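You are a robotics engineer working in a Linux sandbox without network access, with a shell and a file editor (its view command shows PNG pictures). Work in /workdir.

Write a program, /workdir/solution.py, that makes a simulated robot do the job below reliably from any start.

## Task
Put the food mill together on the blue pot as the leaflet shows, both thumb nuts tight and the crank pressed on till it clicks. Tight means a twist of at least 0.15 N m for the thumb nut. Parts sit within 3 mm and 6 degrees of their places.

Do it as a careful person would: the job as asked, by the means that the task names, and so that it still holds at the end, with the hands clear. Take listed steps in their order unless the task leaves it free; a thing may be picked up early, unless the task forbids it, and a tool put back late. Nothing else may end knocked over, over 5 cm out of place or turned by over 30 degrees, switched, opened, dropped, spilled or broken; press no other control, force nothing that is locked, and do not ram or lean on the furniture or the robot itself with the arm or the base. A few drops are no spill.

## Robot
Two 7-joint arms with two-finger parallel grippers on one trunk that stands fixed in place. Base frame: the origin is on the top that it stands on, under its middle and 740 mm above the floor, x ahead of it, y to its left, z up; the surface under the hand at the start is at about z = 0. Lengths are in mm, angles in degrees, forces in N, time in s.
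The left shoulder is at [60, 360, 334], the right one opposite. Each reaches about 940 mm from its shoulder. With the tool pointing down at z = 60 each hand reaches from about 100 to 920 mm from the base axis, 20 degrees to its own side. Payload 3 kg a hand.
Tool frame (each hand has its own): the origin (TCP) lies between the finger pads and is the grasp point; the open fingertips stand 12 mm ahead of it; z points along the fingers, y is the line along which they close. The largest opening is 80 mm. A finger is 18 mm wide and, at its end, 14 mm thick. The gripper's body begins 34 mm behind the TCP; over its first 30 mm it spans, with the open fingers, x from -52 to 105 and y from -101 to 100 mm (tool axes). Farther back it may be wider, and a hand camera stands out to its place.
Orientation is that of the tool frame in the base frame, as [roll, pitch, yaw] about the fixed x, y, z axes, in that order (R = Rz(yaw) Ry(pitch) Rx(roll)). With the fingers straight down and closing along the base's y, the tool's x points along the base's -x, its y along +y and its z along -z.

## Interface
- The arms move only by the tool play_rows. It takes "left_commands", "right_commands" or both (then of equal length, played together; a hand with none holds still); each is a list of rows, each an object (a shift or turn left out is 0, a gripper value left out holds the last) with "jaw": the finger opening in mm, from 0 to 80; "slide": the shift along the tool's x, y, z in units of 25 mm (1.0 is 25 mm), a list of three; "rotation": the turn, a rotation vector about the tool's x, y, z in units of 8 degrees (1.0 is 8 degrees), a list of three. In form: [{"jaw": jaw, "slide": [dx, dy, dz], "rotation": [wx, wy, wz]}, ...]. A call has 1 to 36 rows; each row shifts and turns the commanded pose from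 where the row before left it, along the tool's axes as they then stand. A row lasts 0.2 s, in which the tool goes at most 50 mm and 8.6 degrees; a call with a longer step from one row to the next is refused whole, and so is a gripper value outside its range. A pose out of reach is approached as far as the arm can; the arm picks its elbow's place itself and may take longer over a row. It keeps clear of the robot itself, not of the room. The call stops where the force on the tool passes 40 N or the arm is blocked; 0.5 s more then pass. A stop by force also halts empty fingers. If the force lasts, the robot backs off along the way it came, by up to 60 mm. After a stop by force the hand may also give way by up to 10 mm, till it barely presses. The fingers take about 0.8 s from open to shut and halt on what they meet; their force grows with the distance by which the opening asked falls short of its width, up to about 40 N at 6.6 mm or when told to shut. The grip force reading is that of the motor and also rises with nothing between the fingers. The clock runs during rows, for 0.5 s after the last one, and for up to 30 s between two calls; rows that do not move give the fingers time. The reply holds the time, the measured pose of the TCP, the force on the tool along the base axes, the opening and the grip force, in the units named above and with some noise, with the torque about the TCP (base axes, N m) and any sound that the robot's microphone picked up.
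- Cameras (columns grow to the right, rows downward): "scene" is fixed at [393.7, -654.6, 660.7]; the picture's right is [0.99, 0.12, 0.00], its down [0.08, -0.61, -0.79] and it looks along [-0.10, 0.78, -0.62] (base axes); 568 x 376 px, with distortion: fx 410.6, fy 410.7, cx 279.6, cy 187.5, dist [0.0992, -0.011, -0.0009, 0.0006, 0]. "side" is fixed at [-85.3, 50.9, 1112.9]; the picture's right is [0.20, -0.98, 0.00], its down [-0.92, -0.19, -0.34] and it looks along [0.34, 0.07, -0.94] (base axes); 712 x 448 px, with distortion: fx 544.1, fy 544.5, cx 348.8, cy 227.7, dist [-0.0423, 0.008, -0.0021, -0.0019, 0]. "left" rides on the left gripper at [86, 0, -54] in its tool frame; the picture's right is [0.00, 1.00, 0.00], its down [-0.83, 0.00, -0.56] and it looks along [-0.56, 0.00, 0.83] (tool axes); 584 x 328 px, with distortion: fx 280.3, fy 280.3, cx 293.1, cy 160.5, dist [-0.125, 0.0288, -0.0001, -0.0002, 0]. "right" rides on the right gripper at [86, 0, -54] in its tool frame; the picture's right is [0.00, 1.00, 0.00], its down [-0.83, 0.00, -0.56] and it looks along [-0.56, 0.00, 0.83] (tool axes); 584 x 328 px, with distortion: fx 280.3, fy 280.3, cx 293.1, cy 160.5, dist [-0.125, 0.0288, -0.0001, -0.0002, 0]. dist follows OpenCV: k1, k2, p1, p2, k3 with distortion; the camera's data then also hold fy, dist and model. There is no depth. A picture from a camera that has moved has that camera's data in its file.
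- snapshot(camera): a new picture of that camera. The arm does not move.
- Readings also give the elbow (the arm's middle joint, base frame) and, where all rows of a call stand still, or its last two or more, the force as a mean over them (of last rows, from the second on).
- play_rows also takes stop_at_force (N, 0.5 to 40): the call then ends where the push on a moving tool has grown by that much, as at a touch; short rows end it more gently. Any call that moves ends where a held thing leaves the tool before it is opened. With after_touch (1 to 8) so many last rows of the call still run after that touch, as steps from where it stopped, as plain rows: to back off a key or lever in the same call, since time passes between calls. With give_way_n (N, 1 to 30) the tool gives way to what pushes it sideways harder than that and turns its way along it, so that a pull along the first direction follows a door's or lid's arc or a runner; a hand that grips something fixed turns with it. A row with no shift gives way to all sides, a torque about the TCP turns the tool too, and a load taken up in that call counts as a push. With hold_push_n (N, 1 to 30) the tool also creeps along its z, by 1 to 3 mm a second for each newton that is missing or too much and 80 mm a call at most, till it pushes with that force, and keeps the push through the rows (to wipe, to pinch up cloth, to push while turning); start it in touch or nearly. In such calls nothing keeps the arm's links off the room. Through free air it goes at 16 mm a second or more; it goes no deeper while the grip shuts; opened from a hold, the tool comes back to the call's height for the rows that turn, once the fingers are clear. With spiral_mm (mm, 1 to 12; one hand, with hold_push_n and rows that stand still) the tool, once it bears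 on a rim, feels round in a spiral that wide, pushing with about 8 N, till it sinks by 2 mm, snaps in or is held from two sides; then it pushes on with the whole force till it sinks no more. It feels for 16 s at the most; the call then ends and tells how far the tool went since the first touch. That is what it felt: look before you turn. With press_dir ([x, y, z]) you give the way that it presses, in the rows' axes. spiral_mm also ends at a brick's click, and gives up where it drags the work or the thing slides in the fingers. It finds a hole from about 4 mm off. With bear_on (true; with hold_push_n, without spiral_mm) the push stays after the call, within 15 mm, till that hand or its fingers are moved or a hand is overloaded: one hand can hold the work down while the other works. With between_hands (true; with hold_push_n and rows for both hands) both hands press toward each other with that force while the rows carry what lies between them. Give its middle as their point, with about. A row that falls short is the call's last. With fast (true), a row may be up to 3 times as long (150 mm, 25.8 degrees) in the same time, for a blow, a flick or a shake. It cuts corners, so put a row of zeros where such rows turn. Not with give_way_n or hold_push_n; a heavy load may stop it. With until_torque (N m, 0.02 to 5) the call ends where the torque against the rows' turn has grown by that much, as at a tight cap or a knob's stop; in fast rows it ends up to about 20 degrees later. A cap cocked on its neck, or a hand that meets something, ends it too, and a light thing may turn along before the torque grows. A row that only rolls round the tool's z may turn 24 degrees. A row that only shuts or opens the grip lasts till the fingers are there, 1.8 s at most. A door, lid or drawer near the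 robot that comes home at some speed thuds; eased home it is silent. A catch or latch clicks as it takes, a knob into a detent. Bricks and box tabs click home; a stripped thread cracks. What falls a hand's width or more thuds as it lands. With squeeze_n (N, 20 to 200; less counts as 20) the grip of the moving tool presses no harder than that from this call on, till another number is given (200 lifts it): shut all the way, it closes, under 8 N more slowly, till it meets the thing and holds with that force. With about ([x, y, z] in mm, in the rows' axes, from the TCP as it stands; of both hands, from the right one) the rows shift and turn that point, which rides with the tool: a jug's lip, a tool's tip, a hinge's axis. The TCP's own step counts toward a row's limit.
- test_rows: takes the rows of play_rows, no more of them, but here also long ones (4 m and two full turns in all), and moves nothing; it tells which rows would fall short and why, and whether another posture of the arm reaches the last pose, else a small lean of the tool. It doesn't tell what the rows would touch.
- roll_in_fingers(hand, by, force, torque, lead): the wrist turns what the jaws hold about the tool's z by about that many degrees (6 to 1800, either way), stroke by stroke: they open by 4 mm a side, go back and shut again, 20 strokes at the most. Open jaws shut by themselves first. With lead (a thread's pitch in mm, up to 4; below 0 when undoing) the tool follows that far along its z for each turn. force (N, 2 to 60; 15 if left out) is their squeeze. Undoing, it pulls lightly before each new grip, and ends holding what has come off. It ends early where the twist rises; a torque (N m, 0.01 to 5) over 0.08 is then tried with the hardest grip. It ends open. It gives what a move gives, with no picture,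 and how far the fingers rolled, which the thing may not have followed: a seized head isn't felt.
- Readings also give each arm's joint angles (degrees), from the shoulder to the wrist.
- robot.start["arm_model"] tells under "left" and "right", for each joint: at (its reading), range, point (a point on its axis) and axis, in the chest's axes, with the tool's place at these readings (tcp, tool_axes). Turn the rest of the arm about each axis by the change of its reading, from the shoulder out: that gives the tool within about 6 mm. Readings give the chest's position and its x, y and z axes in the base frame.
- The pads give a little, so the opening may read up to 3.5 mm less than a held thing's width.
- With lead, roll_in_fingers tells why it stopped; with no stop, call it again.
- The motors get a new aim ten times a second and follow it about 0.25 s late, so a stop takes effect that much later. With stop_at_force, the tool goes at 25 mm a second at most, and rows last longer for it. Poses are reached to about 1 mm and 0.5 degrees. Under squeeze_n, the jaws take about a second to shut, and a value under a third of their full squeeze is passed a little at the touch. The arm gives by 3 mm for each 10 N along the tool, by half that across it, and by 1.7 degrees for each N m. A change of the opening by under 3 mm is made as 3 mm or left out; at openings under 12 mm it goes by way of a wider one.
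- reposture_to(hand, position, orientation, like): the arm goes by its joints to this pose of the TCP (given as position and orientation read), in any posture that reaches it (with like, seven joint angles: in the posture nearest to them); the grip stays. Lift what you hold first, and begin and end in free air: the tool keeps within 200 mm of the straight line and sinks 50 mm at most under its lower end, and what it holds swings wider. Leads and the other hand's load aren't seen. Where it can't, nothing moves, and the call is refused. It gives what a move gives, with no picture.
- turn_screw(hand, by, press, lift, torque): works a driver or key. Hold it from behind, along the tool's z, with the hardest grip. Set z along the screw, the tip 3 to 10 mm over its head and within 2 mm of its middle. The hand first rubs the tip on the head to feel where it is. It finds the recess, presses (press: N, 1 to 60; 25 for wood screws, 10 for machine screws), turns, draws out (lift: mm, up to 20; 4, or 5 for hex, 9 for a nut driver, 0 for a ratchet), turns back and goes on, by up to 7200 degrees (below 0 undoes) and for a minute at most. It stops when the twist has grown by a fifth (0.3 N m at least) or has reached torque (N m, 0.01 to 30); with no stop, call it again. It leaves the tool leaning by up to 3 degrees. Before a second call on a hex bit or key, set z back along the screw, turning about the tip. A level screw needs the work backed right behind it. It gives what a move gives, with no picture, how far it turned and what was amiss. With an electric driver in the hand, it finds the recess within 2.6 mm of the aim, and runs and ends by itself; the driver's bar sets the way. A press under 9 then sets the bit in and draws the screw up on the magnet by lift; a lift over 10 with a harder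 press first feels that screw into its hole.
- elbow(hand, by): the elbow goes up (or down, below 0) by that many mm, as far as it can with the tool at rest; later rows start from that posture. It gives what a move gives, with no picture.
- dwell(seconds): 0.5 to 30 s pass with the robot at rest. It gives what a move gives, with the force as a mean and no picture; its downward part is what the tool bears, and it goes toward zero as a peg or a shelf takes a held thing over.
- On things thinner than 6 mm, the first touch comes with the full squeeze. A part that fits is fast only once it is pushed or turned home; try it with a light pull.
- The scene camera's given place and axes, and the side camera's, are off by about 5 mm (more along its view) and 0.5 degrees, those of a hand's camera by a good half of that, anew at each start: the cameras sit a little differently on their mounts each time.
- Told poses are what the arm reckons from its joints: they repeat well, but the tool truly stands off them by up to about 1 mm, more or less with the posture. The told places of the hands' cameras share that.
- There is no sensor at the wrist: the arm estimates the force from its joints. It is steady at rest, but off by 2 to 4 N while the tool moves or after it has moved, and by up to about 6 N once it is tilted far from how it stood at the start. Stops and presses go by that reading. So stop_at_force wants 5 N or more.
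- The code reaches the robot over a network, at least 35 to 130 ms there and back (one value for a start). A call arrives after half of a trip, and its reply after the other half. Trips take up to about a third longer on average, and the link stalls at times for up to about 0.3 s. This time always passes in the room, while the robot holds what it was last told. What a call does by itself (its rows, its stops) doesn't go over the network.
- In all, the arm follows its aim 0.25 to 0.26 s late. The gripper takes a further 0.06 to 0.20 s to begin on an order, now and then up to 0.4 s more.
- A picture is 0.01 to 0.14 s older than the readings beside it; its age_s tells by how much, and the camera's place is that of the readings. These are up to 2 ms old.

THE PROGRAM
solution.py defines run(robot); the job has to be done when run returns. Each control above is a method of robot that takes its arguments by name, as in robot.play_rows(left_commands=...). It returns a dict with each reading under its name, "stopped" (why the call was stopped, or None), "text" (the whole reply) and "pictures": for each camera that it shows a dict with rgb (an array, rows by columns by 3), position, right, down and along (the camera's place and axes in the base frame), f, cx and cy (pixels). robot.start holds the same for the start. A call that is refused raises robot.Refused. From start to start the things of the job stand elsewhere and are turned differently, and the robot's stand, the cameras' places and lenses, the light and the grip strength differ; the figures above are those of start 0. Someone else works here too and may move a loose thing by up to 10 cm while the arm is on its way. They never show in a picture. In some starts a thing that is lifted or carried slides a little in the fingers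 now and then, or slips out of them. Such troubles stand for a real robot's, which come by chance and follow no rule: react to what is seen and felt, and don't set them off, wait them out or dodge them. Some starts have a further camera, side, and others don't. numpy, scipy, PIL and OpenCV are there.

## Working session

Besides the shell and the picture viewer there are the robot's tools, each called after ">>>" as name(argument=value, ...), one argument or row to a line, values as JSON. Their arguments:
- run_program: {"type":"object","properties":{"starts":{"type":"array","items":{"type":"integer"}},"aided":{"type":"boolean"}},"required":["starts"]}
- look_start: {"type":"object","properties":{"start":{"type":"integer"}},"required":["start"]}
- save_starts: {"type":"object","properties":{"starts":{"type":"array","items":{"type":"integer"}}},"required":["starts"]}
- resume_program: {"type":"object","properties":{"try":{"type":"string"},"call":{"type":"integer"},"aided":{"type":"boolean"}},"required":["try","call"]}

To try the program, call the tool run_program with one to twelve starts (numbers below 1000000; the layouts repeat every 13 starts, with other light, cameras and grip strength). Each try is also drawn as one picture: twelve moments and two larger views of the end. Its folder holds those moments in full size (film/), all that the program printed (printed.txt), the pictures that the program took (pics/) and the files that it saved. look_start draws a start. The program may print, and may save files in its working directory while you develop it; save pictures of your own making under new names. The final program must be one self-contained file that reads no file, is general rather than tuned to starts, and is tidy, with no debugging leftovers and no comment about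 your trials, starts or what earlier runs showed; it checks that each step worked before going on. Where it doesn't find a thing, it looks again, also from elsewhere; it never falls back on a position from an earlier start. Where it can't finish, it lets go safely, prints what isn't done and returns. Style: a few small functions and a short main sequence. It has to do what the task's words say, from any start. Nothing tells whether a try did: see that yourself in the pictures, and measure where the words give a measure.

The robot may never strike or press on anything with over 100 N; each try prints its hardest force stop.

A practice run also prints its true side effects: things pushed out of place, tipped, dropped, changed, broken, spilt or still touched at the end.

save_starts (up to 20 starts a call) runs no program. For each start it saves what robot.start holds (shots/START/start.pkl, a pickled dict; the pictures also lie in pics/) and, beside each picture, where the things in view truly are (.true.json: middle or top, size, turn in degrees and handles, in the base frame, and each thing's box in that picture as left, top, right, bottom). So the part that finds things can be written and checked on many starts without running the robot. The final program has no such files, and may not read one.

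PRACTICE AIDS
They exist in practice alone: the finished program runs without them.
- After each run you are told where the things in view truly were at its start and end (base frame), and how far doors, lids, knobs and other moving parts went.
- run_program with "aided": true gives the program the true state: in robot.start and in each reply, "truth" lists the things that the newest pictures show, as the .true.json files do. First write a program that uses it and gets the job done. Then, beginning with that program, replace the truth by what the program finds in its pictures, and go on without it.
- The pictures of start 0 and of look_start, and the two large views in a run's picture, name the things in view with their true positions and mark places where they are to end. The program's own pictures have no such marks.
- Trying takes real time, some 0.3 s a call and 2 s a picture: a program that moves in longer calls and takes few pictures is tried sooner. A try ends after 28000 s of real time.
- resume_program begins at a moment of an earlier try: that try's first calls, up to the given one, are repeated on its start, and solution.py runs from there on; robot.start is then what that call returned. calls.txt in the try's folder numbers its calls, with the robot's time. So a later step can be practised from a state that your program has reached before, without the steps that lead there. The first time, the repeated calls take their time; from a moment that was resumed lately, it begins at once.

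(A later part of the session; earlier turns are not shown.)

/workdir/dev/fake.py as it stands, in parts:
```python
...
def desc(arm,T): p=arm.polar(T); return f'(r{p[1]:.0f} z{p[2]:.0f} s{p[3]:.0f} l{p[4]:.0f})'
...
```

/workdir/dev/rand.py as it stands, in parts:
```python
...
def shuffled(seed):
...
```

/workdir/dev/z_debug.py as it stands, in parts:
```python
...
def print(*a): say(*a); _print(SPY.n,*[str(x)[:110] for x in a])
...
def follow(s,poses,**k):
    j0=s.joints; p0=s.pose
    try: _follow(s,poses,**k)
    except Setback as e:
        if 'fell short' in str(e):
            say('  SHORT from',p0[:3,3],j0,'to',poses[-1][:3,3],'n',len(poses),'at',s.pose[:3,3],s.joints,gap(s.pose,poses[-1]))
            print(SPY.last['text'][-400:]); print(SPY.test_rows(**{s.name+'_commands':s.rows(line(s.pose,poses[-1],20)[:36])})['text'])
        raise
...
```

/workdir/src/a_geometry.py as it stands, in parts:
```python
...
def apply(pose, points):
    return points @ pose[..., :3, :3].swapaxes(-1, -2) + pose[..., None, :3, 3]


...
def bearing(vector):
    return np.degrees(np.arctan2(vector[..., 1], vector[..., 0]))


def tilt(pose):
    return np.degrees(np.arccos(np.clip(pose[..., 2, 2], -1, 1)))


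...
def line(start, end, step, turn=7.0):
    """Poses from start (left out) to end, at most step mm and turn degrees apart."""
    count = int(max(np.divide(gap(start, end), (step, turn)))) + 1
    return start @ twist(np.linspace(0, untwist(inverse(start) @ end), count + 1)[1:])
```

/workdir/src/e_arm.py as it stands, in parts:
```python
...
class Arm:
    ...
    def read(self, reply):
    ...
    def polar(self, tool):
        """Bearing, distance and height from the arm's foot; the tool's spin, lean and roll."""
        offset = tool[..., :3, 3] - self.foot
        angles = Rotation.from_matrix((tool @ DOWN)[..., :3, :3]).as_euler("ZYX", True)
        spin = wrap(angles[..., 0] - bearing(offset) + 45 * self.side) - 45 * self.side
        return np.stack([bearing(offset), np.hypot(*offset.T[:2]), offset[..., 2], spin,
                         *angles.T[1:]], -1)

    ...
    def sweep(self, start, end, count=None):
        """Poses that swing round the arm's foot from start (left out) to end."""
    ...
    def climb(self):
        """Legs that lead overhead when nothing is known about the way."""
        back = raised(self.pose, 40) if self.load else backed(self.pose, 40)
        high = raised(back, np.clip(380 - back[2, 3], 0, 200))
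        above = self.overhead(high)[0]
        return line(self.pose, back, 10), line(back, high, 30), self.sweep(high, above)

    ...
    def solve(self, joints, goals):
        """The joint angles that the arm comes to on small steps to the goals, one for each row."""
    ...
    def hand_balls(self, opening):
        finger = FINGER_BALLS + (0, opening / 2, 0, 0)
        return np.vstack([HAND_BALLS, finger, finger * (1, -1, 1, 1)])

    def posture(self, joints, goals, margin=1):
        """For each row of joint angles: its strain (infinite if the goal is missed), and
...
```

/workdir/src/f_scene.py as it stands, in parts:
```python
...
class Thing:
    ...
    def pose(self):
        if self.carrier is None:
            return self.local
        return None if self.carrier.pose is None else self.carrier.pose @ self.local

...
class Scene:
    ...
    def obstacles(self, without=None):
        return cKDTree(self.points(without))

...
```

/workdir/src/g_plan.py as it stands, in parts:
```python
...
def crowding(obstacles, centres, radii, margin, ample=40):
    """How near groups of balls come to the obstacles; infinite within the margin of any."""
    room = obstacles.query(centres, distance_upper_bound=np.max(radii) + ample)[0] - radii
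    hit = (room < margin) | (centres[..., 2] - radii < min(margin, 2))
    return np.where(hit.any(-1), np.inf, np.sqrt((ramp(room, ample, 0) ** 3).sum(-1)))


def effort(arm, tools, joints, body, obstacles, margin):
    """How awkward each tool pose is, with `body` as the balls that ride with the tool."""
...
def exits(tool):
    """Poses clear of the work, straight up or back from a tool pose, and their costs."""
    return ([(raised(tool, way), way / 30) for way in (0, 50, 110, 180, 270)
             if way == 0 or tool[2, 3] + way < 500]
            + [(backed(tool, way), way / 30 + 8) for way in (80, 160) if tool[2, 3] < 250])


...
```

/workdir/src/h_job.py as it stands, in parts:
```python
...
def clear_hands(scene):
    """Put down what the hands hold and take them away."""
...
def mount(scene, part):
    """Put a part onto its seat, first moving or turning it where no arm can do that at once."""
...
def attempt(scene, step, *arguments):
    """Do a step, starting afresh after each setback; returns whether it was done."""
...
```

```bash
cd /workdir && cat src/g_plan.py
```

```text
# ---------------------------------------------------------------- planning

Plan = namedtuple("Plan", "cost arm grip goal lift")
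HOVER, STEEPEST = 195, 64


def crowding(obstacles, centres, radii, margin, ample=40):
    """How near groups of balls come to the obstacles; infinite within the margin of any."""
    room = obstacles.query(centres, distance_upper_bound=np.max(radii) + ample)[0] - radii
    hit = (room < margin) | (centres[..., 2] - radii < min(margin, 2))
    return np.where(hit.any(-1), np.inf, np.sqrt((ramp(room, ample, 0) ** 3).sum(-1)))


def effort(arm, tools, joints, body, obstacles, margin):
    """How awkward each tool pose is, with `body` as the balls that ride with the tool."""
    strain, links = arm.posture(joints, tools, margin)
    cost, fine = 8 * strain + 6 * abs(tools[:, 2, 0]) - 2 * tools[:, 2, 0], np.isfinite(strain)
    hand = apply(tools[fine], body[:, :3])
    for points, ample, weight in (obstacles, 40, 1), (arm.keep_out, 24, 20):
        cost[fine] += weight * (crowding(points, links[fine], 56, 5, ample)
                                + crowding(points, hand, body[:, 3], margin, ample))
    return cost


def ease(arm, stages, opening, obstacles):
    """The cost of coming from overhead through stages of tool poses, a column for each choice."""
    starts, joints = arm.overhead(stages[0])
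    for tools in arm.sweep(starts, stages[0], 8):
        joints = arm.solve(joints, tools)
    costs, body = np.zeros(len(joints)), arm.hand_balls(opening)
    for tools in stages:
        joints, fine = arm.solve(arm.solve(joints, tools), tools), np.isfinite(costs)
        if fine.any():
            costs[fine] += effort(arm, tools[fine], joints[fine], body, obstacles, 2)
    for tried in arm.tried:
        distances, angles = gap(tried, stages[0])
        costs += 10 * len(stages) * ramp(distances / 80 + angles / 70, 1, 0)
    return costs / len(stages)


def exits(tool):
    """Poses clear of the work, straight up or back from a tool pose, and their costs."""
    return ([(raised(tool, way), way / 30) for way in (0, 50, 110, 180, 270)
             if way == 0 or tool[2, 3] + way < 500]
            + [(backed(tool, way), way / 30 + 8) for way in (80, 160) if tool[2, 3] < 250])


def route(arm, end, obstacles, most_strain=10):
    """Three legs (up, across, down) that bring the tool and its load to a pose."""
    body, options = arm.hand_balls(arm.opening), []
    if arm.load:
        points = apply(arm.load.local, thinned(arm.load.shape.points, 10))
        body = np.vstack([body, np.c_[points, np.full(len(points), 4)]])
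    for (a, up), (b, down) in itertools.product(exits(arm.pose), exits(end)):
        across = arm.sweep(a, b)
        cost = up + down + crowding(obstacles, apply(across, body[:, :3]), body[:, 3], 8).sum()
        legs = [line(arm.pose, a, 30)] * (up > 0) + [across] + [line(b, end, 30)] * (down > 0)
        options += [(cost, legs)] * int(np.isfinite(cost))
    for _, legs in sorted(options, key=lambda option: option[0]):
        tools, joints = np.concatenate(legs), [arm.joints[None]]
        for tool in tools:
            joints.append(arm.solve(joints[-1], tool[None]))
        joints = np.vstack(joints[1:])
        cost = effort(arm, tools, joints, body, obstacles, 1).sum()
        if np.isfinite(cost) and arm.posture(joints, tools)[0].max() < most_strain:
            return legs
    return None


def grip_poses(part, pose):
    """All ways to hold a part that lies so, as tool poses in its frame, and their costs."""
    tools, costs = [], []
    for cost, frames in part.grips.items():
        poses = pose @ frames @ frame(pitch=np.arange(-180, 180, 7.5)[:, None]) @ DOWN
        slant = np.minimum(abs(poses[..., 2, 1]), abs(poses[..., 2, 1] - frames[:, 2, 1]))
        poses = poses[(slant < 0.2) & (poses[..., 2, 2] < -0.45)]
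        lowest = poses[:, 2, 3] - abs(poses[:, 2, :3]) @ (9, part.width / 2 + 26, 12)
        short = np.maximum(2.5 - lowest, 0) / -poses[:, 2, 2]
        tools.append(inverse(pose) @ backed(poses, short)[short < 10])
        costs.append(short[short < 10] / 3 + cost)
    return np.concatenate(tools), np.concatenate(costs)


def grips_for(scene, arm, part):
    """The grips by which an arm can take a part, and their costs."""
    if isinstance(part.carrier, Arm):
        return inverse(part.local)[None], np.array([0 if part.carrier is arm else np.inf])
    grips, costs = grip_poses(part, part.pose)
    stages = backed(part.pose @ grips, [[90], [50], [20], [0]])
    costs += ease(arm, stages, part.width + 24, scene.obstacles())
    fine = np.isfinite(costs)
    hand = apply(stages[:, fine], HAND_BALLS[:, :3])
    costs[fine] += 10 * crowding(scene.obstacles(part), hand, HAND_BALLS[:, 3], 2, 14).max(0)
    return grips, costs


def easiest_grip(scene, part):
    """The cost of taking a part, 99 if no arm can."""
    return min(grips_for(scene, arm, part)[1].min(initial=99) for arm in scene.arms)


def plan(scene, part, goals, goal_costs, heights, steepest):
    """The best arm, grip and goal to take a part and lower it through heights over the goal.

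    The plan's cost is what it takes beyond the easiest grip on the part. Its lift is the
    height over the goal at which to let go, so that the hand keeps off the table.
    """
    best, obstacles = Plan(np.inf, None, None, None, None), scene.obstacles(part)
    choices = [grips_for(scene, arm, part) for arm in scene.arms]
    easiest = min(costs.min(initial=99) for _, costs in choices)
    for arm, (grips, costs) in zip(scene.arms, choices):
        hand, ends = arm.hand_balls(part.width + 16), goals[0] @ grips
        lifts = (3 + hand[:, 3] - apply(ends, hand[:, :3])[..., 2]).max(1, initial=0)
        tools = raised(goals @ grips[:, None], lifts[:, None])
        costs = (costs + lifts / 2 - easiest)[:, None] + goal_costs
        costs[(tilt(ends @ DOWN) > steepest) | (lifts > 15)] = np.inf
        order = np.argsort(costs, axis=None)[:min(np.isfinite(costs).sum(), 4500)]
        for first in range(0, len(order), 300):
            grip, goal = np.unravel_index(order[first:first + 300], costs.shape)
            if costs[grip[0], goal[0]] + 1 >= best.cost:
                break
            stages = raised(tools[grip, goal], np.array(heights)[:, None])
            spin = (arm.polar(stages[0]) - arm.polar(part.pose @ grips[grip]))[:, 3]
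            sums = ease(arm, stages, part.width + 16, obstacles)
            sums += costs[grip, goal] + abs(spin) / 150
            grip, goal = grip[sums.argmin()], goal[sums.argmin()]
            if sums.min() < best.cost:
                best = Plan(sums.min(), arm, grips[grip], goal, lifts[grip])
    return best


def free_spots(scene, part):
    """Clear places on the table that suit both arms, and their costs."""
    radius = np.linalg.norm(part.shape.points, axis=1).max()
    inner = ndimage.distance_transform_edt(scene.table) * CELL > radius + 40
    spots = CORNER + CELL * 15 * np.argwhere(inner[::15, ::15])
    room = cKDTree(scene.points(part)[:, :2]).query(spots)[0] - radius
    costs = 6 * ramp(room, 130, 30) + 6 * ramp(np.linalg.norm(spots, axis=1), 350, 150)
    costs += np.linalg.norm(spots - part.pose[:2, 3], axis=1) / 200
    for arm in scene.arms:
        costs += 10 * ramp(abs(np.linalg.norm(spots - arm.foot[:2], axis=1) - 540), 80, 280) ** 2
    best = [i for i in np.argsort(costs) if room[i] > 30][:20]
    if not best:
        raise Setback("there is no free spot on the table")
    return frame(*spots[best].T), costs[best]


def righting_costs(scene, part, poses):
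    """For each pose of a lying part, the cost of taking it up so that it can be stood upright."""
    grips = grip_poses(part, poses[0])[0]
    grips = grips[(tilt(grips @ DOWN) < STEEPEST) & (grips[:, 2, 0] > 0)]
    if not len(grips):
        return np.full(len(poses), np.inf)
    stages = backed((poses[:, None] @ grips).reshape(-1, 4, 4), [[90], [0]])
    costs = [ease(arm, stages, part.width + 24, scene.obstacles(part)) for arm in scene.arms]
    return np.reshape(costs, (2, len(poses), -1)).min((0, 2))


def plan_resting(scene, part, rest):
    """A plan to set a part down on a free spot so that it rests that way; its goal is a pose."""
    spots, spot_costs = free_spots(scene, part)
    turns = frame(yaw=np.arange(0, 360, 45))
    goals = (spots[:, None] @ turns @ rest).reshape(-1, 4, 4)
    costs = np.repeat(spot_costs, len(turns))
    if tilt(rest) > 1:
        costs += np.minimum(righting_costs(scene, part, goals), 40)
    found = plan(scene, part, goals, costs, (50, 0), STEEPEST)
    return found._replace(goal=goals[found.goal])


def plan_shift(scene, part):
    """A plan to set a part down on a free spot, upright if that can be done."""
    for rest in part.shape.rests:
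        sides = min(part.shape.symmetry, 6) if 1 < tilt(rest) < 179 else 1
        plans = [plan_resting(scene, part, rest @ frame(yaw=360 * i / sides)) for i in range(sides)]
        found = min(plans, key=lambda found: found.cost)
        if found.arm:
            return found
    raise Setback(f"no arm can move the {part.name}")


def plan_seating(scene, part):
    seat, places = part.seat, part.places()
    heights = np.linspace(HOVER - places[0, 2, 3], seat.drop, 4)
    return plan(scene, part, places, np.zeros(len(places)), heights, 47)


def plan_hold(scene, part):
    """The best arm and grip to hold a part where it is."""
    found = plan(scene, part, part.pose[None], np.zeros(1), (45, 0), 47)
    if not found.arm:
        raise Setback(f"no arm can get hold of the {part.name}")
    return found.arm, found.grip


def plan_stroke(scene, point, opening, longest):
    """The best arm and run of tool poses that point down at a place and turn clockwise."""
    runs = []
    for arm, lean in itertools.product(scene.arms, (0, 15, -15, 30, -30)):
        spins = bearing(point - arm.foot) - 45 * arm.side + np.arange(172, -180, -8)
        tools = raised(frame(*point, spins, lean) @ DOWN, abs(lean) / 10)
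        gains = 20 - ease(arm, raised(tools, [[50], [0]]), opening, scene.obstacles())
        runs += [(gains[first:last].sum(), arm, tools[first:last])
                 for first, last in itertools.combinations(range(len(tools) + 1), 2)
                 if last - first <= longest]
    gain, arm, tools = max(runs, key=lambda run: run[0])
    if gain < 0:
        raise Setback("no arm can work there")
    return arm, tools
```

```bash
cd /workdir && cat src/h_job.py
```

```text
# ---------------------------------------------------------------- handling

NUDGES = [(0, 0), (0, 0), *((r * np.cos(a), r * np.sin(a)) for r in (1.2, 2.4)
                            for a in np.radians([0, 180, 60, 240, 120, 300]))]


def rise(scene, arm):
    """Bring an arm up over everything on the table."""
    above, known = arm.overhead(arm.pose)[0], scene.leaflet.pose is not None
    if gap(arm.pose, above)[0] > 10 and not arm.stowed:
        for leg in known and route(arm, above, scene.obstacles(arm.load)) or arm.climb():
            arm.follow(leg, exactly=False)
        if arm.pose[2, 3] < 330:
            raise Setback(f"the {arm.name} arm can't rise")


def park(scene, arm):
    rise(scene, arm)
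    arm.stow()


def travel(scene, arm, goal):
    """Go to a pose: with a load by a low way if there is an easy one, else from overhead."""
    arm.tried.append(goal)
    obstacles = scene.obstacles(arm.load)
    legs = arm.load and route(arm, goal, obstacles, 0.3)
    if not legs:
        rise(scene, arm)
        arm.swing(goal)
        legs = route(arm, goal, obstacles)
    if not legs:
        raise Setback(f"there is no free way for the {arm.name} hand")
    for leg in legs:
        arm.follow(leg)


def approach(scene, arm, part, grip):
    """Bring the open hand near a part, looking at it on the way; returns the views."""
    arm.jaws(part.width + 24)
    travel(scene, arm, backed(part.pose @ grip, 90))
    views = [arm.look()]
    if part.shape in (NUT, SPACER):
        scene.check_rest(part, views[0])
    scene.track(part, views, ON_TABLE)
    arm.settle(backed(part.pose @ grip, 35))
    views.append(arm.look())
    scene.track(part, views[1:], ON_TABLE)
    scene.track(part, views, ON_TABLE)
    return views


def shut_on(arm, part):
    arm.jaws(0)
    if abs(arm.opening - part.widths).min() > 4:
        raise Setback(f"the fingers missed the {part.name}")


def grasp(arm, part, grip):
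    tool = part.pose @ grip
    if arm.feel(tool, 3) and gap(arm.pose, tool)[0] > 3 and arm.feel(tool):
        raise Setback(f"the fingers met something beside the {part.name}")
    shut_on(arm, part)


def take(scene, arm, part, grip):
    approach(scene, arm, part, grip)
    grasp(arm, part, grip)
    error = (inverse(arm.pose) @ part.pose @ grip)[:3, 3] * (1, 0, 1)
    part.put(arm.pose @ frame(*error) @ inverse(grip), arm)
    arm.load, arm.held = part, part.local
    arm.move(backed(arm.pose, 45), 10)


def let_go(arm, part):
    if arm.load:
        part.put(part.pose)
    arm.jaws(part.width + 16)
    arm.move(arm.pose @ frame(*arm.pose[2, :3] * (45, 0, 45)), 10)


def shift(scene, part):
    """Set a part down on a free spot, from where it's easier to take."""
    _, arm, grip, goal, lift = plan_shift(scene, part)
    if not arm.load:
        take(scene, arm, part, grip)
    travel(scene, arm, raised(goal, lift + 50) @ inverse(part.local))
    seen = scene.track_load(arm, arm.look())
    arm.feel(raised(goal, lift - 1) @ inverse(part.local))
    if seen and (part.pose - goal)[2, 3] > lift + 6:
        raise Setback(f"the {part.name} met something over the table")
    let_go(arm, part)
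    part.put(goal)
    park(scene, arm)


def uncover(scene, part):
    """Move a part's loose neighbours aside for as long as no arm can take it."""
    for other in scene.loose_parts(part, 160):
        if easiest_grip(scene, part) < 99:
            return
        if easiest_grip(scene, other) < 99:
            shift(scene, other)


def clear_hands(scene):
    """Put down what the hands hold and take them away."""
    for arm in scene.arms:
        if arm.load:
            shift(scene, arm.load)
        if not arm.stowed:
            arm.jaws(arm.opening + 12)
            park(scene, arm)


def abandon(arm):
    """Lower what a hand still holds till it rests on something, and let go of it."""
    with contextlib.suppress(Setback, arm.robot.Refused):
        if arm.load and arm.feel(raised(arm.pose, -arm.pose[2, 3]), 4):
            let_go(arm, arm.load)


# ---------------------------------------------------------------- the steps

def aim(part, turn, height):
    """Where a part should be, so high over its seat, to go onto its mate."""
    place, mate = part.places()[turn], part.seat.mate
    if mate:
        level = (place - mate.pose)[2, 3] + part.seat.mouth
        off = (mate.pose @ frame(z=level) - place)[:2, 3]
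        place = frame(*off * (0.5 if part.shape is BAR else 1)) @ place
    return raised(place, height)


def sight(scene, arm, part, needed=False):
    """Look at a held part and at what it goes onto."""
    view, seat = arm.look(), part.seat
    if not scene.track_load(arm, view):
        raise Setback(f"the {part.name} has shifted in the fingers")
    scene.track(seat.base, [view], ON_POT if seat.base.seated else ON_TABLE, needed)
    if seat.mate:
        scene.track(seat.mate, [view], IN_BOWL)


def insert(scene, arm, part, turn):
    """Lower a held part onto its seat, trying a little to the side where it catches."""
    seat, hover = part.seat, HOVER - part.places()[turn][2, 3]
    caught = min(seat.mouth / 2, 7)
    travel(scene, arm, aim(part, turn, hover) @ inverse(part.local))
    sight(scene, arm, part, needed=True)
    for nudge in NUDGES:
        arm.feel(aim(part, turn, seat.mouth + 7) @ inverse(part.local), 5, 8)
        sight(scene, arm, part)
        start, end = (frame(*nudge) @ aim(part, turn, height) @ inverse(part.local)
                      for height in (seat.mouth + 3, seat.drop - 1.5))
        arm.settle(start)
        arm.feel(end)
        if (arm.pose - end)[2, 3] < caught + 1.5:
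            sight(scene, arm, part)
            off = part.pose - aim(part, turn, seat.drop)
            if np.hypot(*off[:2, 3]) < 4 and off[2, 3] < caught and tilt(part.pose) < 5:
                return
    raise Setback(f"the {part.name} won't go onto its seat")


def check_seat(scene, arm, part, turn, swings=(0,)):
    """Look whether a part sits on its seat, swung by one of these angles, not high or askew."""
    view, base = arm.look(), part.seat.base
    part.put(aim(part, turn, 0), base)
    scene.track(base, [view], ON_POT, False)
    place, others = aim(part, turn, 0), scene.bodies(part)
    fits = [fit(part.shape, start, [view], others, IN_BOWL) for start in place @ frame(yaw=swings)]
    level = max(fits, key=lambda found: found[1])
    askew = fit(part.shape, frame(*place[:3, 3], bearing(level[0][:3, 0])), [view], others, ASKEW)
    for pose, score in level, askew:
        if score > max(0.5, askew[1] - 0.13) and gap(pose, place)[0] < 4.5 and tilt(pose) < 3.5:
            return part.put(frame(*pose[:2, 3], place[2, 3], bearing(pose[:3, 0])), base)
    part.put(None)
    raise Setback(f"the {part.name} doesn't sit on its seat")


def inspect(scene, part):
    """Look from above whether a part that isn't on the table has got onto its seat."""
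    arm, (tool,) = plan_stroke(scene, np.r_[part.places()[0][:2, 3], HOVER + 35], 80, 1)
    arm.jaws(80)
    travel(scene, arm, tool)
    step = 20 if part in (scene.paddle, scene.crank) else 180
    check_seat(scene, arm, part, 0, np.arange(0, 360 / part.shape.symmetry, step))


def make_room(scene):
    """Move the parts that would be hard to get at with the bowl on the pot."""
    bowl = scene.bowl
    if any(thing.pose is None for thing in scene.things):
        raise Setback("not all things can be seen")
    for part in scene.loose_parts(scene.pot, 220):
        lying = bowl.pose
        bowl.put(bowl.places()[0])
        hemmed_in = part is not bowl and easiest_grip(scene, part) > 7
        bowl.put(lying)
        if hemmed_in:
            uncover(scene, part)
            shift(scene, part)


def mount(scene, part):
    """Put a part onto its seat, first moving or turning it where no arm can do that at once."""
    if part.pose is None:
        return inspect(scene, part)
    uncover(scene, part)
    for dearest in (9, 14, np.inf, np.inf):
        found = plan_seating(scene, part)
        if found.cost < dearest:
            _, arm, grip, turn, _ = found
            take(scene, arm, part, grip)
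            insert(scene, arm, part, turn)
            let_go(arm, part)
            return check_seat(scene, arm, part, turn)
        shift(scene, part)
    raise Setback(f"no arm can bring the {part.name} to its seat")


def turn_nut(arm, nut, degrees):
    """Grip a nut, turn it clockwise along its thread and let go; returns the twist that it took.

    That twist is the fall of the reading as the fingers open, which is free of its drift.
    It's 0 for a stroke that meets no resistance, after which the reading is unsteady.
    """
    down = -arm.pose[2, :3]
    row = {"slide": (down * 4 / 360 / 25).tolist(), "rotation": (down * 4 / 8).tolist()}
    shut_on(arm, nut)
    resisted = arm.play([row] * int(degrees / 4), until_torque=0.2)
    if resisted:
        arm.play([row] * 2)
    twisting = arm.torque
    arm.jaws(36)
    return twisting - arm.torque if resisted else 0


def tighten(scene, nut):
    """Screw a nut down, stroke by stroke, till it's tight."""
    arm, stroke = plan_stroke(scene, np.r_[nut.places()[0][:2, 3], nut.height + 10], 36, 28)
    middle, end = stroke[len(stroke) // 2], arm.polar(stroke[-1])[3]
    arm.jaws(36)
    travel(scene, arm, raised(middle, 50))
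    scene.track(scene.bowl, [arm.look()], ON_POT)
    stroke[:, :2, 3] = nut.places()[0][:2, 3]
    arm.feel(middle, 4)
    excess = 0
    for _ in range(100):
        if arm.polar(arm.pose)[3] - end < 20:
            arm.follow(arm.sweep(arm.pose, stroke[0]))
        twisting = turn_nut(arm, nut, min(arm.polar(arm.pose)[3] - end, 48))
        excess = max(0, excess + twisting - 0.16)
        if excess > 0.1:
            break
    else:
        raise Setback("the thumb nut doesn't come tight")
    nut.put(raised(nut.places()[0], -6), scene.bowl)
    arm.follow(arm.sweep(arm.pose, middle))
    arm.move(raised(middle, 50), 10)
    scene.track(scene.bowl, [arm.look()], ON_TABLE, False)


def misfit(part):
    """The shift and the turn that would bring a seated part to its nearest place."""
    place = min(part.places(), key=lambda place: gap(place, part.pose)[1])
    return (place - part.pose)[:2, 3], wrap(bearing(place[:3, 0]) - bearing(part.pose[:3, 0]))


def slide(arm, part, grip, way, turn):
    """Shift and turn a part on its seat without lifting it."""
    grasp(arm, part, grip)
    goal = frame(*way) @ part.pose @ frame(yaw=turn)
    tool = goal @ inverse(part.pose) @ arm.pose
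    if not arm.feel(tool, 1):
        arm.settle(tool)
    part.put(goal, part.carrier)
    let_go(arm, part)


def centre_bowl(scene, allowed):
    """Slide the bowl back to its place on the pot if the work has walked it off."""
    def within(limit):
        way, turn = misfit(scene.bowl)
        return np.hypot(*way) < limit and abs(turn) < limit

    if within(allowed):
        return
    arm, grip = plan_hold(scene, scene.bowl)
    for enough in (1, 1.1, 1.3, 1.6, 2, 2.5):
        scene.track_bowl_and_pot(approach(scene, arm, scene.bowl, grip), 0.2)
        if within(enough):
            return
        slide(arm, scene.bowl, grip, *misfit(scene.bowl))
    raise Setback("the bowl can't be centred on the pot")


def align_crank(scene):
    """Turn the crank till it lies along the bar, as it may have turned in the fingers."""
    crank = scene.crank
    for _ in range(6):
        if abs(misfit(crank)[1]) < 3.5:
            return
        arm, grip = plan_hold(scene, crank)
        approach(scene, arm, crank, grip)
        slide(arm, crank, grip, (0, 0), np.clip(misfit(crank)[1], -30, 30))
        scene.track(crank, [arm.look()], IN_BOWL)
        park(scene, arm)
    raise Setback("the crank won't stay in line with the bar")


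def press_crank(scene):
    """Press on the crank's hub with the shut fingers, harder each time, till it clicks."""
    arm, (tool,) = plan_stroke(scene, scene.crank.pose[:3, 3] + (0, 0, 40), 0, 1)
    if any(arm.clicked for arm in scene.arms):
        return
    travel(scene, arm, raised(tool, 50))
    scene.track(scene.bowl, [arm.look()], ON_POT)
    arm.jaws(0)
    tool[:2, 3] = scene.crank.pose[:2, 3] - 12 * tool[:2, 2]
    for force in (15, 25, 35, 40):
        arm.settle(tool)
        arm.feel(raised(tool, -16 - 0.8 * force), 1.5, force)
        arm.move(raised(tool, 10), 10)
        if arm.clicked:
            return scene.track(scene.bowl, [arm.look()], ON_POT, False)
    raise Setback("the crank doesn't click")


def attempt(scene, step, *arguments):
    """Do a step, starting afresh after each setback; returns whether it was done."""
    for arm in scene.arms:
        arm.tried.clear()
    unsure = not scene.surveys
    for _ in range(12):
        try:
            clear_hands(scene)
            if unsure:
                scene.survey()
            step(scene, *arguments)
            return True
        except (Setback, scene.arms[0].robot.Refused) as setback:
            print("Setback:", setback)
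            unsure = not isinstance(setback, Rethink)
    return False


def run(robot):
    scene = Scene(robot)
    steps = [("make room round the pot", make_room)]
    steps += [(f"put on the {part.name}", mount, part)
              for part in (scene.bowl, scene.disc, scene.paddle, scene.spacer, scene.bar)]
    for nut in scene.nuts:
        steps += [("put on a thumb nut", mount, nut), ("tighten it", tighten, nut)]
    steps += [("see whether the pot has turned", Scene.survey), ("centre the bowl", centre_bowl, 0),
              ("put on the crank", mount, scene.crank), ("press it home", press_crank),
              ("turn it along the bar", align_crank), ("check the bowl's place", centre_bowl, 2)]
    while steps and attempt(scene, *steps[0][1:]):
        steps.pop(0)
    if not attempt(scene, clear_hands):
        for arm in scene.arms:
            abandon(arm)
    print("Not done: " + ", ".join(step[0] for step in steps) if steps else "The mill is together.")
```

```bash
cd /workdir && cat dev/rand3.py; echo ------; cat dev/rand4.py; echo ------; cat dev/fake.py
```

```text
exec(open('/workdir/dev/rand2.py').read().split("if __name__=='__main__':\n    VERB")[0])
_travel=travel
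def travel(sc,arm,goal):
    try: _travel(sc,arm,goal)
    except Setback:
        print('    travel failed',arm.name,arm.load and arm.load.name,'from',desc(arm,arm.pose),arm.pose[:3,3].round(),'to',desc(arm,goal),goal[:3,3].round()); raise
Scene.survey=lambda s:None
def job(sc,only):
    for arm in sc.arms:
        for leg in arm.climb(): arm.follow(leg)
    print(attempt(sc,make_room))
    for part in (sc.bowl,sc.disc,sc.paddle,sc.spacer,sc.bar,*sc.nuts,sc.crank)[:only]:
        ok=attempt(sc,mount,part); print(part.name,ok,flush=True)
        if not ok: return
if __name__=='__main__':
    for n in map(int,sys.argv[2:]):
        RNG[0]=np.random.default_rng(n+1000); sc=shuffled(n); print('layout',n); job(sc,int(sys.argv[1]))
------
exec(open('/workdir/dev/rand3.py').read().split("def job")[0])
VERB=False
def tighten(sc,nut):
    arm,st=plan_stroke(sc,np.r_[nut.places()[0][:2,3],nut.height+10],36,28)
    if len(st)<12: print('    stroke',len(st)*8,desc(arm,st[0]))
    arm.jaws(36); travel(sc,arm,raised(st[len(st)//2],50))
def hold(sc,part):
    arm,grip=plan_hold(sc,part); approach(sc,arm,part,grip)
def press_crank(sc):
    arm,(tool,)=plan_stroke(sc,sc.crank.pose[:3,3]+(0,0,40),0,1); travel(sc,arm,raised(tool,50))
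def job(sc):
    for arm in sc.arms:
        for leg in arm.climb(): arm.follow(leg)
    steps=[(make_room,)]+[(mount,p) for p in (sc.bowl,sc.disc,sc.paddle,sc.spacer,sc.bar)]
    for nut in sc.nuts: steps+=[(mount,nut),(tighten,nut)]
    steps+=[(hold,sc.bowl),(mount,sc.crank),(press_crank,),(hold,sc.crank),(clear_hands,)]
    for s in steps:
        if not attempt(sc,*s): return print('    FAILED',s[0].__name__,[p.name for p in s[1:]],flush=True)
for n in range(int(sys.argv[1]),int(sys.argv[2])):
    RNG[0]=np.random.default_rng(n+1000); sc=shuffled(n)
    print('layout',n,n%13,'pot',sc.pot.pose[:2,3].round(),round(bearing(sc.pot.pose[:3,0])),'bowl',sc.bowl.pose[:2,3].round(),flush=True); job(sc)
print('done')
------
exec(open('/workdir/dev/bundle.py').read())
import json
NAMES={'leaflet':'leaflet','pot':'enamel pot','bowl':'mill bowl','sieve disc':'sieve disc','paddle':'mill paddle','spacer':'spacer sleeve','cross bar':'cross bar','thumb nut':'thumb nut','crank':'mill crank'}
class Fake:
    Refused=KeyError
    def __init__(s,start): s.start=start
def fake_scene(n):
    """kinematic stand-in with perfect sight"""
    d=survey_data(100+(n-9)%13) if (n-9)%13<12 else None
    if d is None:
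        st=pickle.load(open(f'shots/{n}/start.pkl','rb')); th={}
        for f in glob.glob(f'/workdir/shots/{n}/pics/*.true.json'):
            for t in json.load(open(f))['things']: th[(t['name'],tuple(t['centre']))]=t
        truth=list(th.values())
    else: st,truth=d['start'],d['truth']
    sc=Scene(Fake(st)); left=list(truth)
    for t in sc.things:
        k=next(x for x in left if x['name']==NAMES[t.name]); left.remove(k); t.put(truth_pose(k))
    sc.bar_rest.put(raised(sc.bar.pose,-14)); sc.surveys=1
    L=sc.leaflet.pose
    try: sc.table=pickle.load(open('v/tables.pkl','rb'))[n]
    except Exception: sc.table=np.zeros(CELLS,bool); sc.table[55:260,90:410]=True
    return sc
def _follow(self,poses,*a,**k):
    for p in poses:
        for q in line(self.pose,p,40,9):
            self.joints=self.solve(self.solve(self.joints[None],q[None]),q[None])[0]
        self.pose=p
    if not np.isfinite(self.posture(self.joints[None],self.pose[None])[0][0]): print('    !! short',self.name,self.pose[:3,3],self.joints)
Arm.follow=_follow
def _reposture(s,T,j):
    if s.load and VERB: print('    (overhead carry)',s.load.name)
    j=np.array(j,float)[None]
    for i in range(3): j=s.solve(j,T[None])
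    s.joints=j[0]; s.pose=T
Arm.reposture=_reposture
def why(arm,starts,joints,stages,opening,obs):
    for tools in arm.sweep(starts,stages[0],8): joints=arm.solve(joints,tools)
    out=[[] for _ in joints]
    for tools in stages:
        joints=arm.solve(arm.solve(joints,tools),tools); c,links=arm.posture(joints,tools); B=arm.hand_balls(opening)
        rl=(obs.query(links)[0]-56).min(1); C=apply(tools,B[:,:3]); rh=obs.query(C)[0]-B[:,3]; rt=(C[...,2]-B[:,3]).min(1)
        for k in range(len(joints)): out[k].append((c[k],rl[k],rh[k].min(),rt[k],rh[k].argmin()))
    return [f'{desc(arm,stages[-1][k])} strain {max(x[0] for x in o):.1f} links {min(x[1] for x in o):.0f} hand {min(x[2] for x in o):.0f} at {B[min(o,key=lambda x:x[2])[4]].round()} table {min(x[3] for x in o):.0f} j {joints[k].round()}' for k,o in enumerate(out)],np.array([min(min(x[1],x[2],x[3]) for x in o) for o in out])
Arm.feel=lambda s,g,step=2,force=6:(s.follow([g]),False)[1]
def _jaws(s,o):
    if o>0: s.load=None
    s.opening=min(o,80) if o>0 else getattr(s,'expect',0)
Arm.jaws=_jaws; Arm.look=lambda s:None
Scene.check_rest=Scene.track=lambda *a,**k:None; Scene.track_load=lambda *a:True
_grasp=grasp
def grasp(arm,part,grip): arm.expect=part.width; _grasp(arm,part,grip)
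def check_seat(scene,arm,part,turn): part.put(aim(part,turn,0),part.seat.base)
def desc(arm,T): p=arm.polar(T); return f'(r{p[1]:.0f} z{p[2]:.0f} s{p[3]:.0f} l{p[4]:.0f})'
_plan=plan
def plan(scene,part,goals,*a):
    t=time.time(); p=_plan(scene,part,goals,*a)
    if VERB and (p.cost>6 or len(goals)>20): print('   ',part.name,'seat' if len(goals)<20 else 'shift',f'{time.time()-t:.1f}s',None if p.arm is None else f'{p.cost:.1f} {p.arm.name} {desc(p.arm,part.pose@p.grip)} -> {desc(p.arm,goals[p.goal]@p.grip)} +{p.lift:.1f}')
    return p
VERB=True
def play_job(sc):
    for arm in sc.arms:
        for leg in arm.climb(): arm.follow(leg)
    clear_hands(sc)
    try: make_room(sc)
    except Setback as e: print('    SETBACK',e)
    for part in (sc.bowl,sc.disc,sc.paddle,sc.spacer,sc.bar,*sc.nuts,sc.crank):
        try:
            clear_hands(sc); [a.tried.clear() for a in sc.arms]
            if part is sc.crank:
                f=plan(sc,sc.bowl,sc.bowl.pose[None],np.zeros(1),(45,0),47); approach(sc,f.arm,sc.bowl,f.grip); clear_hands(sc)
            mount(sc,part)
            if part in sc.nuts:
                clear_hands(sc); arm,st=plan_stroke(sc,part.places()[0][:3,3]+(0,0,9),40,28); (len(st)<28 or tilt(st[0]@DOWN)>1) and print('    stroke',arm.name,len(st)*8,desc(arm,st[0])); arm.jaws(40); travel(sc,arm,raised(st[len(st)//2],50))
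        except Setback as e:
            print('    SETBACK',e); part.put(part.places()[0],part.seat.base)
            for arm in sc.arms:
                arm.load=None
                for leg in arm.climb(): arm.follow(leg)
if __name__=='__main__':
    for n in map(int,sys.argv[1:]): print('layout',n); play_job(fake_scene(n))
```

```bash
cd /workdir && cat src/f_scene.py
```

```text
# ---------------------------------------------------------------- the scene

# A seat lies at `point` of its base, at any of `turns` even turns. The part meets its
# `mate` `mouth` mm above the seat and is let go `drop` mm above it.
Seat = namedtuple("Seat", "base mate point turns mouth drop")
SURVEY = [(40, 380, 42), (5, 380, 42), (-30, 380, 42), (-65, 380, 42),
          (-50, 570, 12), (-20, 570, 12), (10, 570, 12), (40, 570, 12)]


def any_side(x=0, z=0):
    return frame(x, 0, z, np.arange(0, 360, 10))


def both_ways(frames):
    return np.concatenate([frames, frames @ frame(yaw=180)])


class Thing:
    """Lies on the table, sits on another thing or rides in a hand (its carrier).

    The jaws hold it, one of `widths` apart, along the y axis of one of the frames in `grips`,
    which lists them by their cost.
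    """

    def __init__(self, name, shape, widths=(0,), grips=None, seat=None):
        self.name, self.shape, self.grips, self.seat = name, shape, grips, seat
        self.widths, self.width = np.array(widths), max(widths)
        self.put(None)

    @property
    def pose(self):
        if self.carrier is None:
            return self.local
        return None if self.carrier.pose is None else self.carrier.pose @ self.local

    @property
    def seated(self):
        return isinstance(self.carrier, Thing)

    @property
    def height(self):
        """Of its seat, over the table."""
        return self.seat.point[2] + self.seat.base.height if self.seat else 0

    def put(self, pose, carrier=None):
        self.carrier = carrier
        self.local = pose if carrier is None else inverse(carrier.pose) @ pose

    def places(self):
        """The poses that it may take on its seat."""
        base, turns = self.seat.base.pose, np.arange(0, 360, 360 / self.seat.turns)
        middle = apply(base, np.array([self.seat.point]))[0]
        return frame(*middle, bearing(base[:3, 0]) + turns)


class Scene:
    """The two arms and what is known about the things on the table."""

    def __init__(self, robot):
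        self.arms = [Arm(robot, "left"), Arm(robot, "right")]
        self.chance, self.surveys, self.table = np.random.default_rng(0), 0, None
        self.leaflet, self.pot = Thing("leaflet", LEAFLET), Thing("pot", POT)
        self.bar_rest = Thing("bar rest", BAR_REST)
        walls = frame(yaw=[35, 55, 125, 145, 215, 235, 305, 325]) @ frame(0, 80.7, 65, roll=-26)
        bowl = Thing("bowl", BOWL, [3], {0: both_ways(walls)},
                     Seat(self.pot, None, (0, 0, 60), 2, 35, 0))
        disc = Thing("sieve disc", DISC, [17], {0: any_side(z=23)},
                     Seat(bowl, None, (0, 0, 3), 12, 19, 19))
        paddle = Thing("paddle", PADDLE, [8], {0: any_side(z=82)},
                       Seat(bowl, disc, (0, 0, 7), 6, 10, 0))
        spacer = Thing("spacer", SPACER, [17], {0: any_side(z=13)},
                       Seat(bowl, paddle, (0, 0, 58), 12, 54, 13))
        bar = Thing("cross bar", BAR, [24], {0: both_ways(frame(z=[12])),
                                             20: both_ways(frame(x=[-70, -25, 25, 70], z=12)),
                                             30: both_ways(frame(y=[1, -1], z=10, roll=[-12, 12]))},
                    Seat(bowl, paddle, (0, 0, 75), 2, 37, 0))
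        nuts = [Thing("thumb nut", NUT, [25], {0: any_side(z=14), 1: any_side(z=19), 2: any_side()},
                      Seat(bowl, None, (x, 0, 89), 12, 6, 0)) for x in (98, -98)]
        crank = Thing("crank", CRANK, [19, 5], {0: any_side(z=18), 1: any_side(x=58.3, z=27),
                                                20: frame(30, 0, 2.65, roll=[90, -90])},
                      Seat(bowl, paddle, (0, 0, 101), 2, 11, 0))
        self.bowl, self.disc, self.paddle, self.spacer = bowl, disc, paddle, spacer
        self.bar, self.nuts, self.crank = bar, nuts, crank
        self.things = [self.leaflet, self.pot, bowl, disc, bar, crank, paddle, *nuts, spacer]

    def bodies(self, *without):
        things = [thing for thing in [*self.things, self.bar_rest] if thing not in without]
        return [(STAND, np.eye(4))] + [(t.shape, t.pose) for t in things if t.pose is not None]

    def loose_parts(self, near, reach):
        """The parts that lie within reach of a thing, the nearest first."""
        parts = [part for part in self.things if part.seat and not part.seated and part is not near]
        distances = {part: gap(part.pose, near.pose)[0] for part in parts if part.pose is not None}
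        return [part for part in sorted(distances, key=distances.get) if distances[part] < reach]

    def points(self, without):
        return np.vstack([apply(pose, shape.points) for shape, pose in self.bodies(without)])

    def obstacles(self, without=None):
        return cKDTree(self.points(without))

    def look_around(self):
        """Pictures of the table from both hands, from new viewpoints each time."""
        views = []
        for arm in self.arms:
            shots = []
            arm.jaws(80)
            arm.swing(arm.home)
            for station in SURVEY:
                aside = self.chance.uniform(-1, 1, 3) * (12, 20, 8) * (self.surveys > 0)
                arm.follow(arm.sweep(arm.pose, arm.station(*station + aside)))
                shots.append((arm.snap(), arm.pose))
            arm.follow(arm.sweep(arm.pose, arm.overhead(arm.home)[0]))
            arm.stow()
            if not self.surveys:
                arm.calibrate([picture for picture, _ in shots])
            views += [View(shot, tool @ arm.mount, [(OPEN_JAWS, tool)]) for shot, tool in shots]
        self.surveys += 1
        return views

    def look_of(self, thing):
        if thing is self.bowl.carrier:
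            bowl = [apply(self.bowl.local, solid) for solid in BOWL.solids]
            return Shape([*POT.solids, *bowl], "blue", symmetry=2)
        return thing.shape

    def survey(self):
        """Find all loose things anew, looking up to three times."""
        views, loose = [], {thing: thing.pose for thing in self.things if not thing.seated}
        for _ in range(3):
            views += self.look_around()
            self.table = table_top(views)
            for thing in loose:
                thing.put(None)
            for thing, last in sorted(loose.items(), key=lambda item: item[1] is None):
                thing.put(search(self.look_of(thing), views, self.bodies(), self.table, last))
            if all(thing.pose is not None for thing in loose):
                break
        if self.pot.pose is None:
            self.pot.put(loose[self.pot])
            raise Setback("the pot can't be seen")
        if self.bowl.seated:
            self.track_bowl_and_pot(best_views(POT, self.pot.pose, views, []), 8)
        if self.bar.pose is not None and tilt(self.bar.pose) < 1 and 7 < self.bar.pose[2, 3] < 21:
            self.bar_rest.put(raised(self.bar.pose, -14))

    def track(self, thing, views, spread, needed=True):
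        """Update a thing's pose from pictures that may show it where it was."""
        rests = [frame(z=thing.height)] if thing.seated else thing.shape.rests
        shape, start, others = thing.shape, levelled(thing.pose, rests), self.bodies(thing)
        if np.greater(gap(start, thing.pose), 5).any():
            start, spread = thing.pose, ASKEW
        if thing is self.bar.carrier:
            shape, others = BARRED_BOWL, self.bodies(thing, self.bar)
        views = [view for view in views if view.outline(shape, start, others)[2].sum() > 70]
        pose, score = fit(shape, start, views, others, spread)
        if score > 0.4:
            thing.put(pose, thing.carrier)
        elif views and needed:
            raise Setback(f"the {thing.name} isn't where it was")

    def check_rest(self, part, view):
        """Tell from near by which way up a small round part lies, as that hardly shows from afar.

        A nut's collar shows only faintly from above, so upside down is given a head start.
        """
        shape, poses = part.shape, [part.pose]
        middle = apply(part.pose, shape.points).mean(0)
        for rest in shape.rests:
            turns = frame(*middle[:2], 0, np.arange(0, 360, 30 if 0 < tilt(rest) < 180 else 360))
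            poses += list(turns @ frame(*-apply(rest, shape.points).mean(0)[:2]) @ rest)
        fits = [fit(shape, pose, [view], self.bodies(part), (*ON_TABLE[:5], 10)) for pose in poses]
        pose, score = max(fits, key=lambda found: (found[1] + 0.04 * (found is fits[0])
                                                   + 0.08 * (tilt(found[0]) > 170)))
        if score > 0.5 and pose[:3, 2] @ part.pose[:3, 2] < 0.95:
            part.put(levelled(pose, shape.rests))
            raise Rethink(f"the {part.name} lies another way")

    def track_bowl_and_pot(self, views, turn):
        """Update both poses, the pot's by about so many degrees at most."""
        self.track(self.bowl, views, ON_TABLE, False)
        seen = self.bowl.pose
        self.track(self.pot, views, (*ON_TABLE[:5], turn), False)
        self.bowl.put(seen, self.pot)

    def track_load(self, arm, view):
        """Update the pose of the thing in the fingers; returns whether it was made out."""
        part, start = arm.load, arm.pose @ arm.held
        fits = [fit(part.shape, start, [view], self.bodies(part), spread, arm.pose)
                for spread in IN_HAND]
        best = np.argmax([score - 0.05 * i for i, (_, score) in enumerate(fits)])
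        pose, score = fits[best]
        if score > 0.36:
            part.put(pose, arm)
            arm.held = part.local if best else arm.held
        return score > 0.36
```

```bash
cd /workdir && cat dev/rand2.py; export OMP_NUM_THREADS=1 OPENBLAS_NUM_THREADS=1; cat > dev/t68.py <<'EOF'
exec(open('/workdir/dev/rand3.py').read().split("def job")[0])
VERB=False
n=int(sys.argv[1]); RNG[0]=np.random.default_rng(n+1000); sc=shuffled(n)
for arm in sc.arms:
    for leg in arm.climb(): arm.follow(leg)
attempt(sc,make_room)
for part in (sc.bowl,sc.disc,sc.paddle,sc.spacer,sc.bar,*sc.nuts): print(part.name,attempt(sc,mount,part),flush=True)
clear_hands(sc)
VERB=True
for t in sc.things: print(t.name,t.pose[:3,3].round(),round(bearing(t.pose[:3,0])),round(float(tilt(t.pose))))
try: mount(sc,sc.crank)
except Setback as e: print(e)
for t in sc.things[5:6]: print(t.name,t.pose[:3,3].round(),round(bearing(t.pose[:3,0])),round(float(tilt(t.pose))))
arm=[a for a in sc.arms if a.tried][0]; goal=arm.tried[-1]; obstacles=sc.obstacles(); body=arm.hand_balls(arm.opening)
print(arm.name,arm.joints.round(),desc(arm,arm.pose),desc(arm,goal),arm.polar(goal))
for (a, up), (b, down) in itertools.product(exits(arm.pose)[:1], exits(goal)):
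    across = arm.sweep(a, b)
    c=crowding(obstacles, apply(across, body[:, :3]), body[:, 3], 8).sum()
    legs = [line(arm.pose, a, 30)] * (up > 0) + [across] + [line(b, goal, 30)] * (down > 0)
    tools, joints = np.concatenate(legs), [arm.joints[None]]
    for tool in tools: joints.append(arm.solve(joints[-1], tool[None]))
    joints = np.vstack(joints[1:])
    print(up,down,c,effort(arm, tools, joints, body, obstacles, 1).round(1),arm.posture(joints,tools)[0].max())
EOF
time python dev/t68.py 251
```

```text
exec(open('/workdir/dev/rand.py').read().split("if __name__=='__main__':\n    for n in range")[0])
_fake_scene=fake_scene; RNG=[None]
def fake_scene(n):
    """mirror the layout at random and move the robot's stand along the table"""
    rng=RNG[0]; sc=_fake_scene(n); ts=[*sc.things,sc.bar_rest]
    if rng.random()<.5:
        sc.table=sc.table[:,::-1].copy()
        for t in ts:
            P=t.pose; y=bearing(P[:3,0]); t.put(frame(P[0,3],-P[1,3],0,-y+(180 if t is sc.leaflet else 0))@frame(yaw=-y)@frame(*-P[:2,3])@P)
    stand=cKDTree(STAND.points[:,:2])
    for k in range(200):
        d=np.round(rng.uniform((-20,-160),(40,160))/4).astype(int); M=frame(*d*4.)
        table=np.roll(sc.table,d,(0,1))
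        foot=lambda t:min(np.linalg.norm((M@t.pose)[:2,3]-a.foot[:2]) for a in sc.arms)
        if table[cells_of(np.array([[60,400.],[60,-400.]]))].all() and all(stand.query(apply(M@t.pose,t.shape.points)[:,:2])[0].min()>30 for t in (sc.leaflet,sc.pot,sc.bowl,sc.bar)) and foot(sc.bowl)<900:
            sc.table=table
            for t in ts: t.put(M@t.pose)
            break
    return sc
if __name__=='__main__':
    VERB=len(sys.argv)>3
    for n in range(int(sys.argv[1]),int(sys.argv[2])):
        RNG[0]=np.random.default_rng(n+1000); sc=shuffled(n); t=time.time()
        print('layout',n,n%13,'pot',sc.pot.pose[:2,3].round(),round(bearing(sc.pot.pose[:3,0])),'bowl',sc.bowl.pose[:2,3].round(),'leaflet',sc.leaflet.pose[:2,3].round(),round(bearing(sc.leaflet.pose[:3,0])),flush=True); play_job(sc)
bowl True
sieve disc True
paddle True
spacer True
cross bar True
thumb nut True
thumb nut True
leaflet [660. 265.   0.] -11 0
pot [ 543. -128.    0.] -26 0
bowl [ 543. -128.   60.] 154 0
sieve disc [ 543. -128.   63.] -116 0
cross bar [ 543. -128.  135.] 154 0
crank [535. 132.   9.] -168 91
paddle [ 543. -128.   67.] -26 0
thumb nut [455. -85. 149.] -176 0
thumb nut [ 631. -171.  149.] -56 0
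spacer [ 543. -128.  118.] 94 0
    crank seat 2.2s None
    crank shift 2.1s None
    crank shift 3.5s 19.5 right (r653 z16 s51 l1) -> (r578 z16 s89 l1) +0.0
    crank seat 2.6s None
    crank shift 3.1s 22.8 left (r497 z19 s-7 l-31) -> (r480 z31 s-104 l60) +0.0
    travel failed left None from (r450 z380 s-8 l0) [425.  97. 380.] to (r451 z96 s-8 l-31) [426.  96.  96.]
there is no free way for the left hand
crank [520.  80.  10.] -135 91
left [ 36. -19.   0. 132.   0.  67.  -8.] (r450 z380 s-8 l0) (r451 z96 s-8 l-31) [-35.82 451.07  95.75  -7.98 -30.98  -2.33]
0.0 0.0 0.0 [ 0.5  1.   1.6  2.6  3.7  4.7  inf  inf 12.1] inf
0.0 1.6666666666666667 0.0 [ 0.6  1.2  2.2  3.6  5.   inf  inf 12.  10.2] inf
0.0 3.6666666666666665 0.0 [ 0.9  1.8  3.5  5.5  inf  inf  9.5 14.4 19.2] inf
0.0 6.0 0.0 [ 0.9  1.7  3.   4.8  6.8  7.1  7.   inf  8.9 14.1  inf] inf
0.0 9.0 0.0 [ 0.9  1.7  2.6  3.8  5.2  5.8  6.4  6.8  7.1  7.   inf  8.9 14.2  inf] inf
0.0 10.666666666666666 0.0 [ 0.6  1.3  2.6  4.4  6.5  8.3  inf 11.9 16.4  inf] inf
0.0 13.333333333333332 0.0 [ 0.9  2.3  5.2  9.2  inf  inf  inf 11.8  inf 17.3  inf] inf
real	2m43.609s
user	1m55.646s
sys	0m0.236s
```

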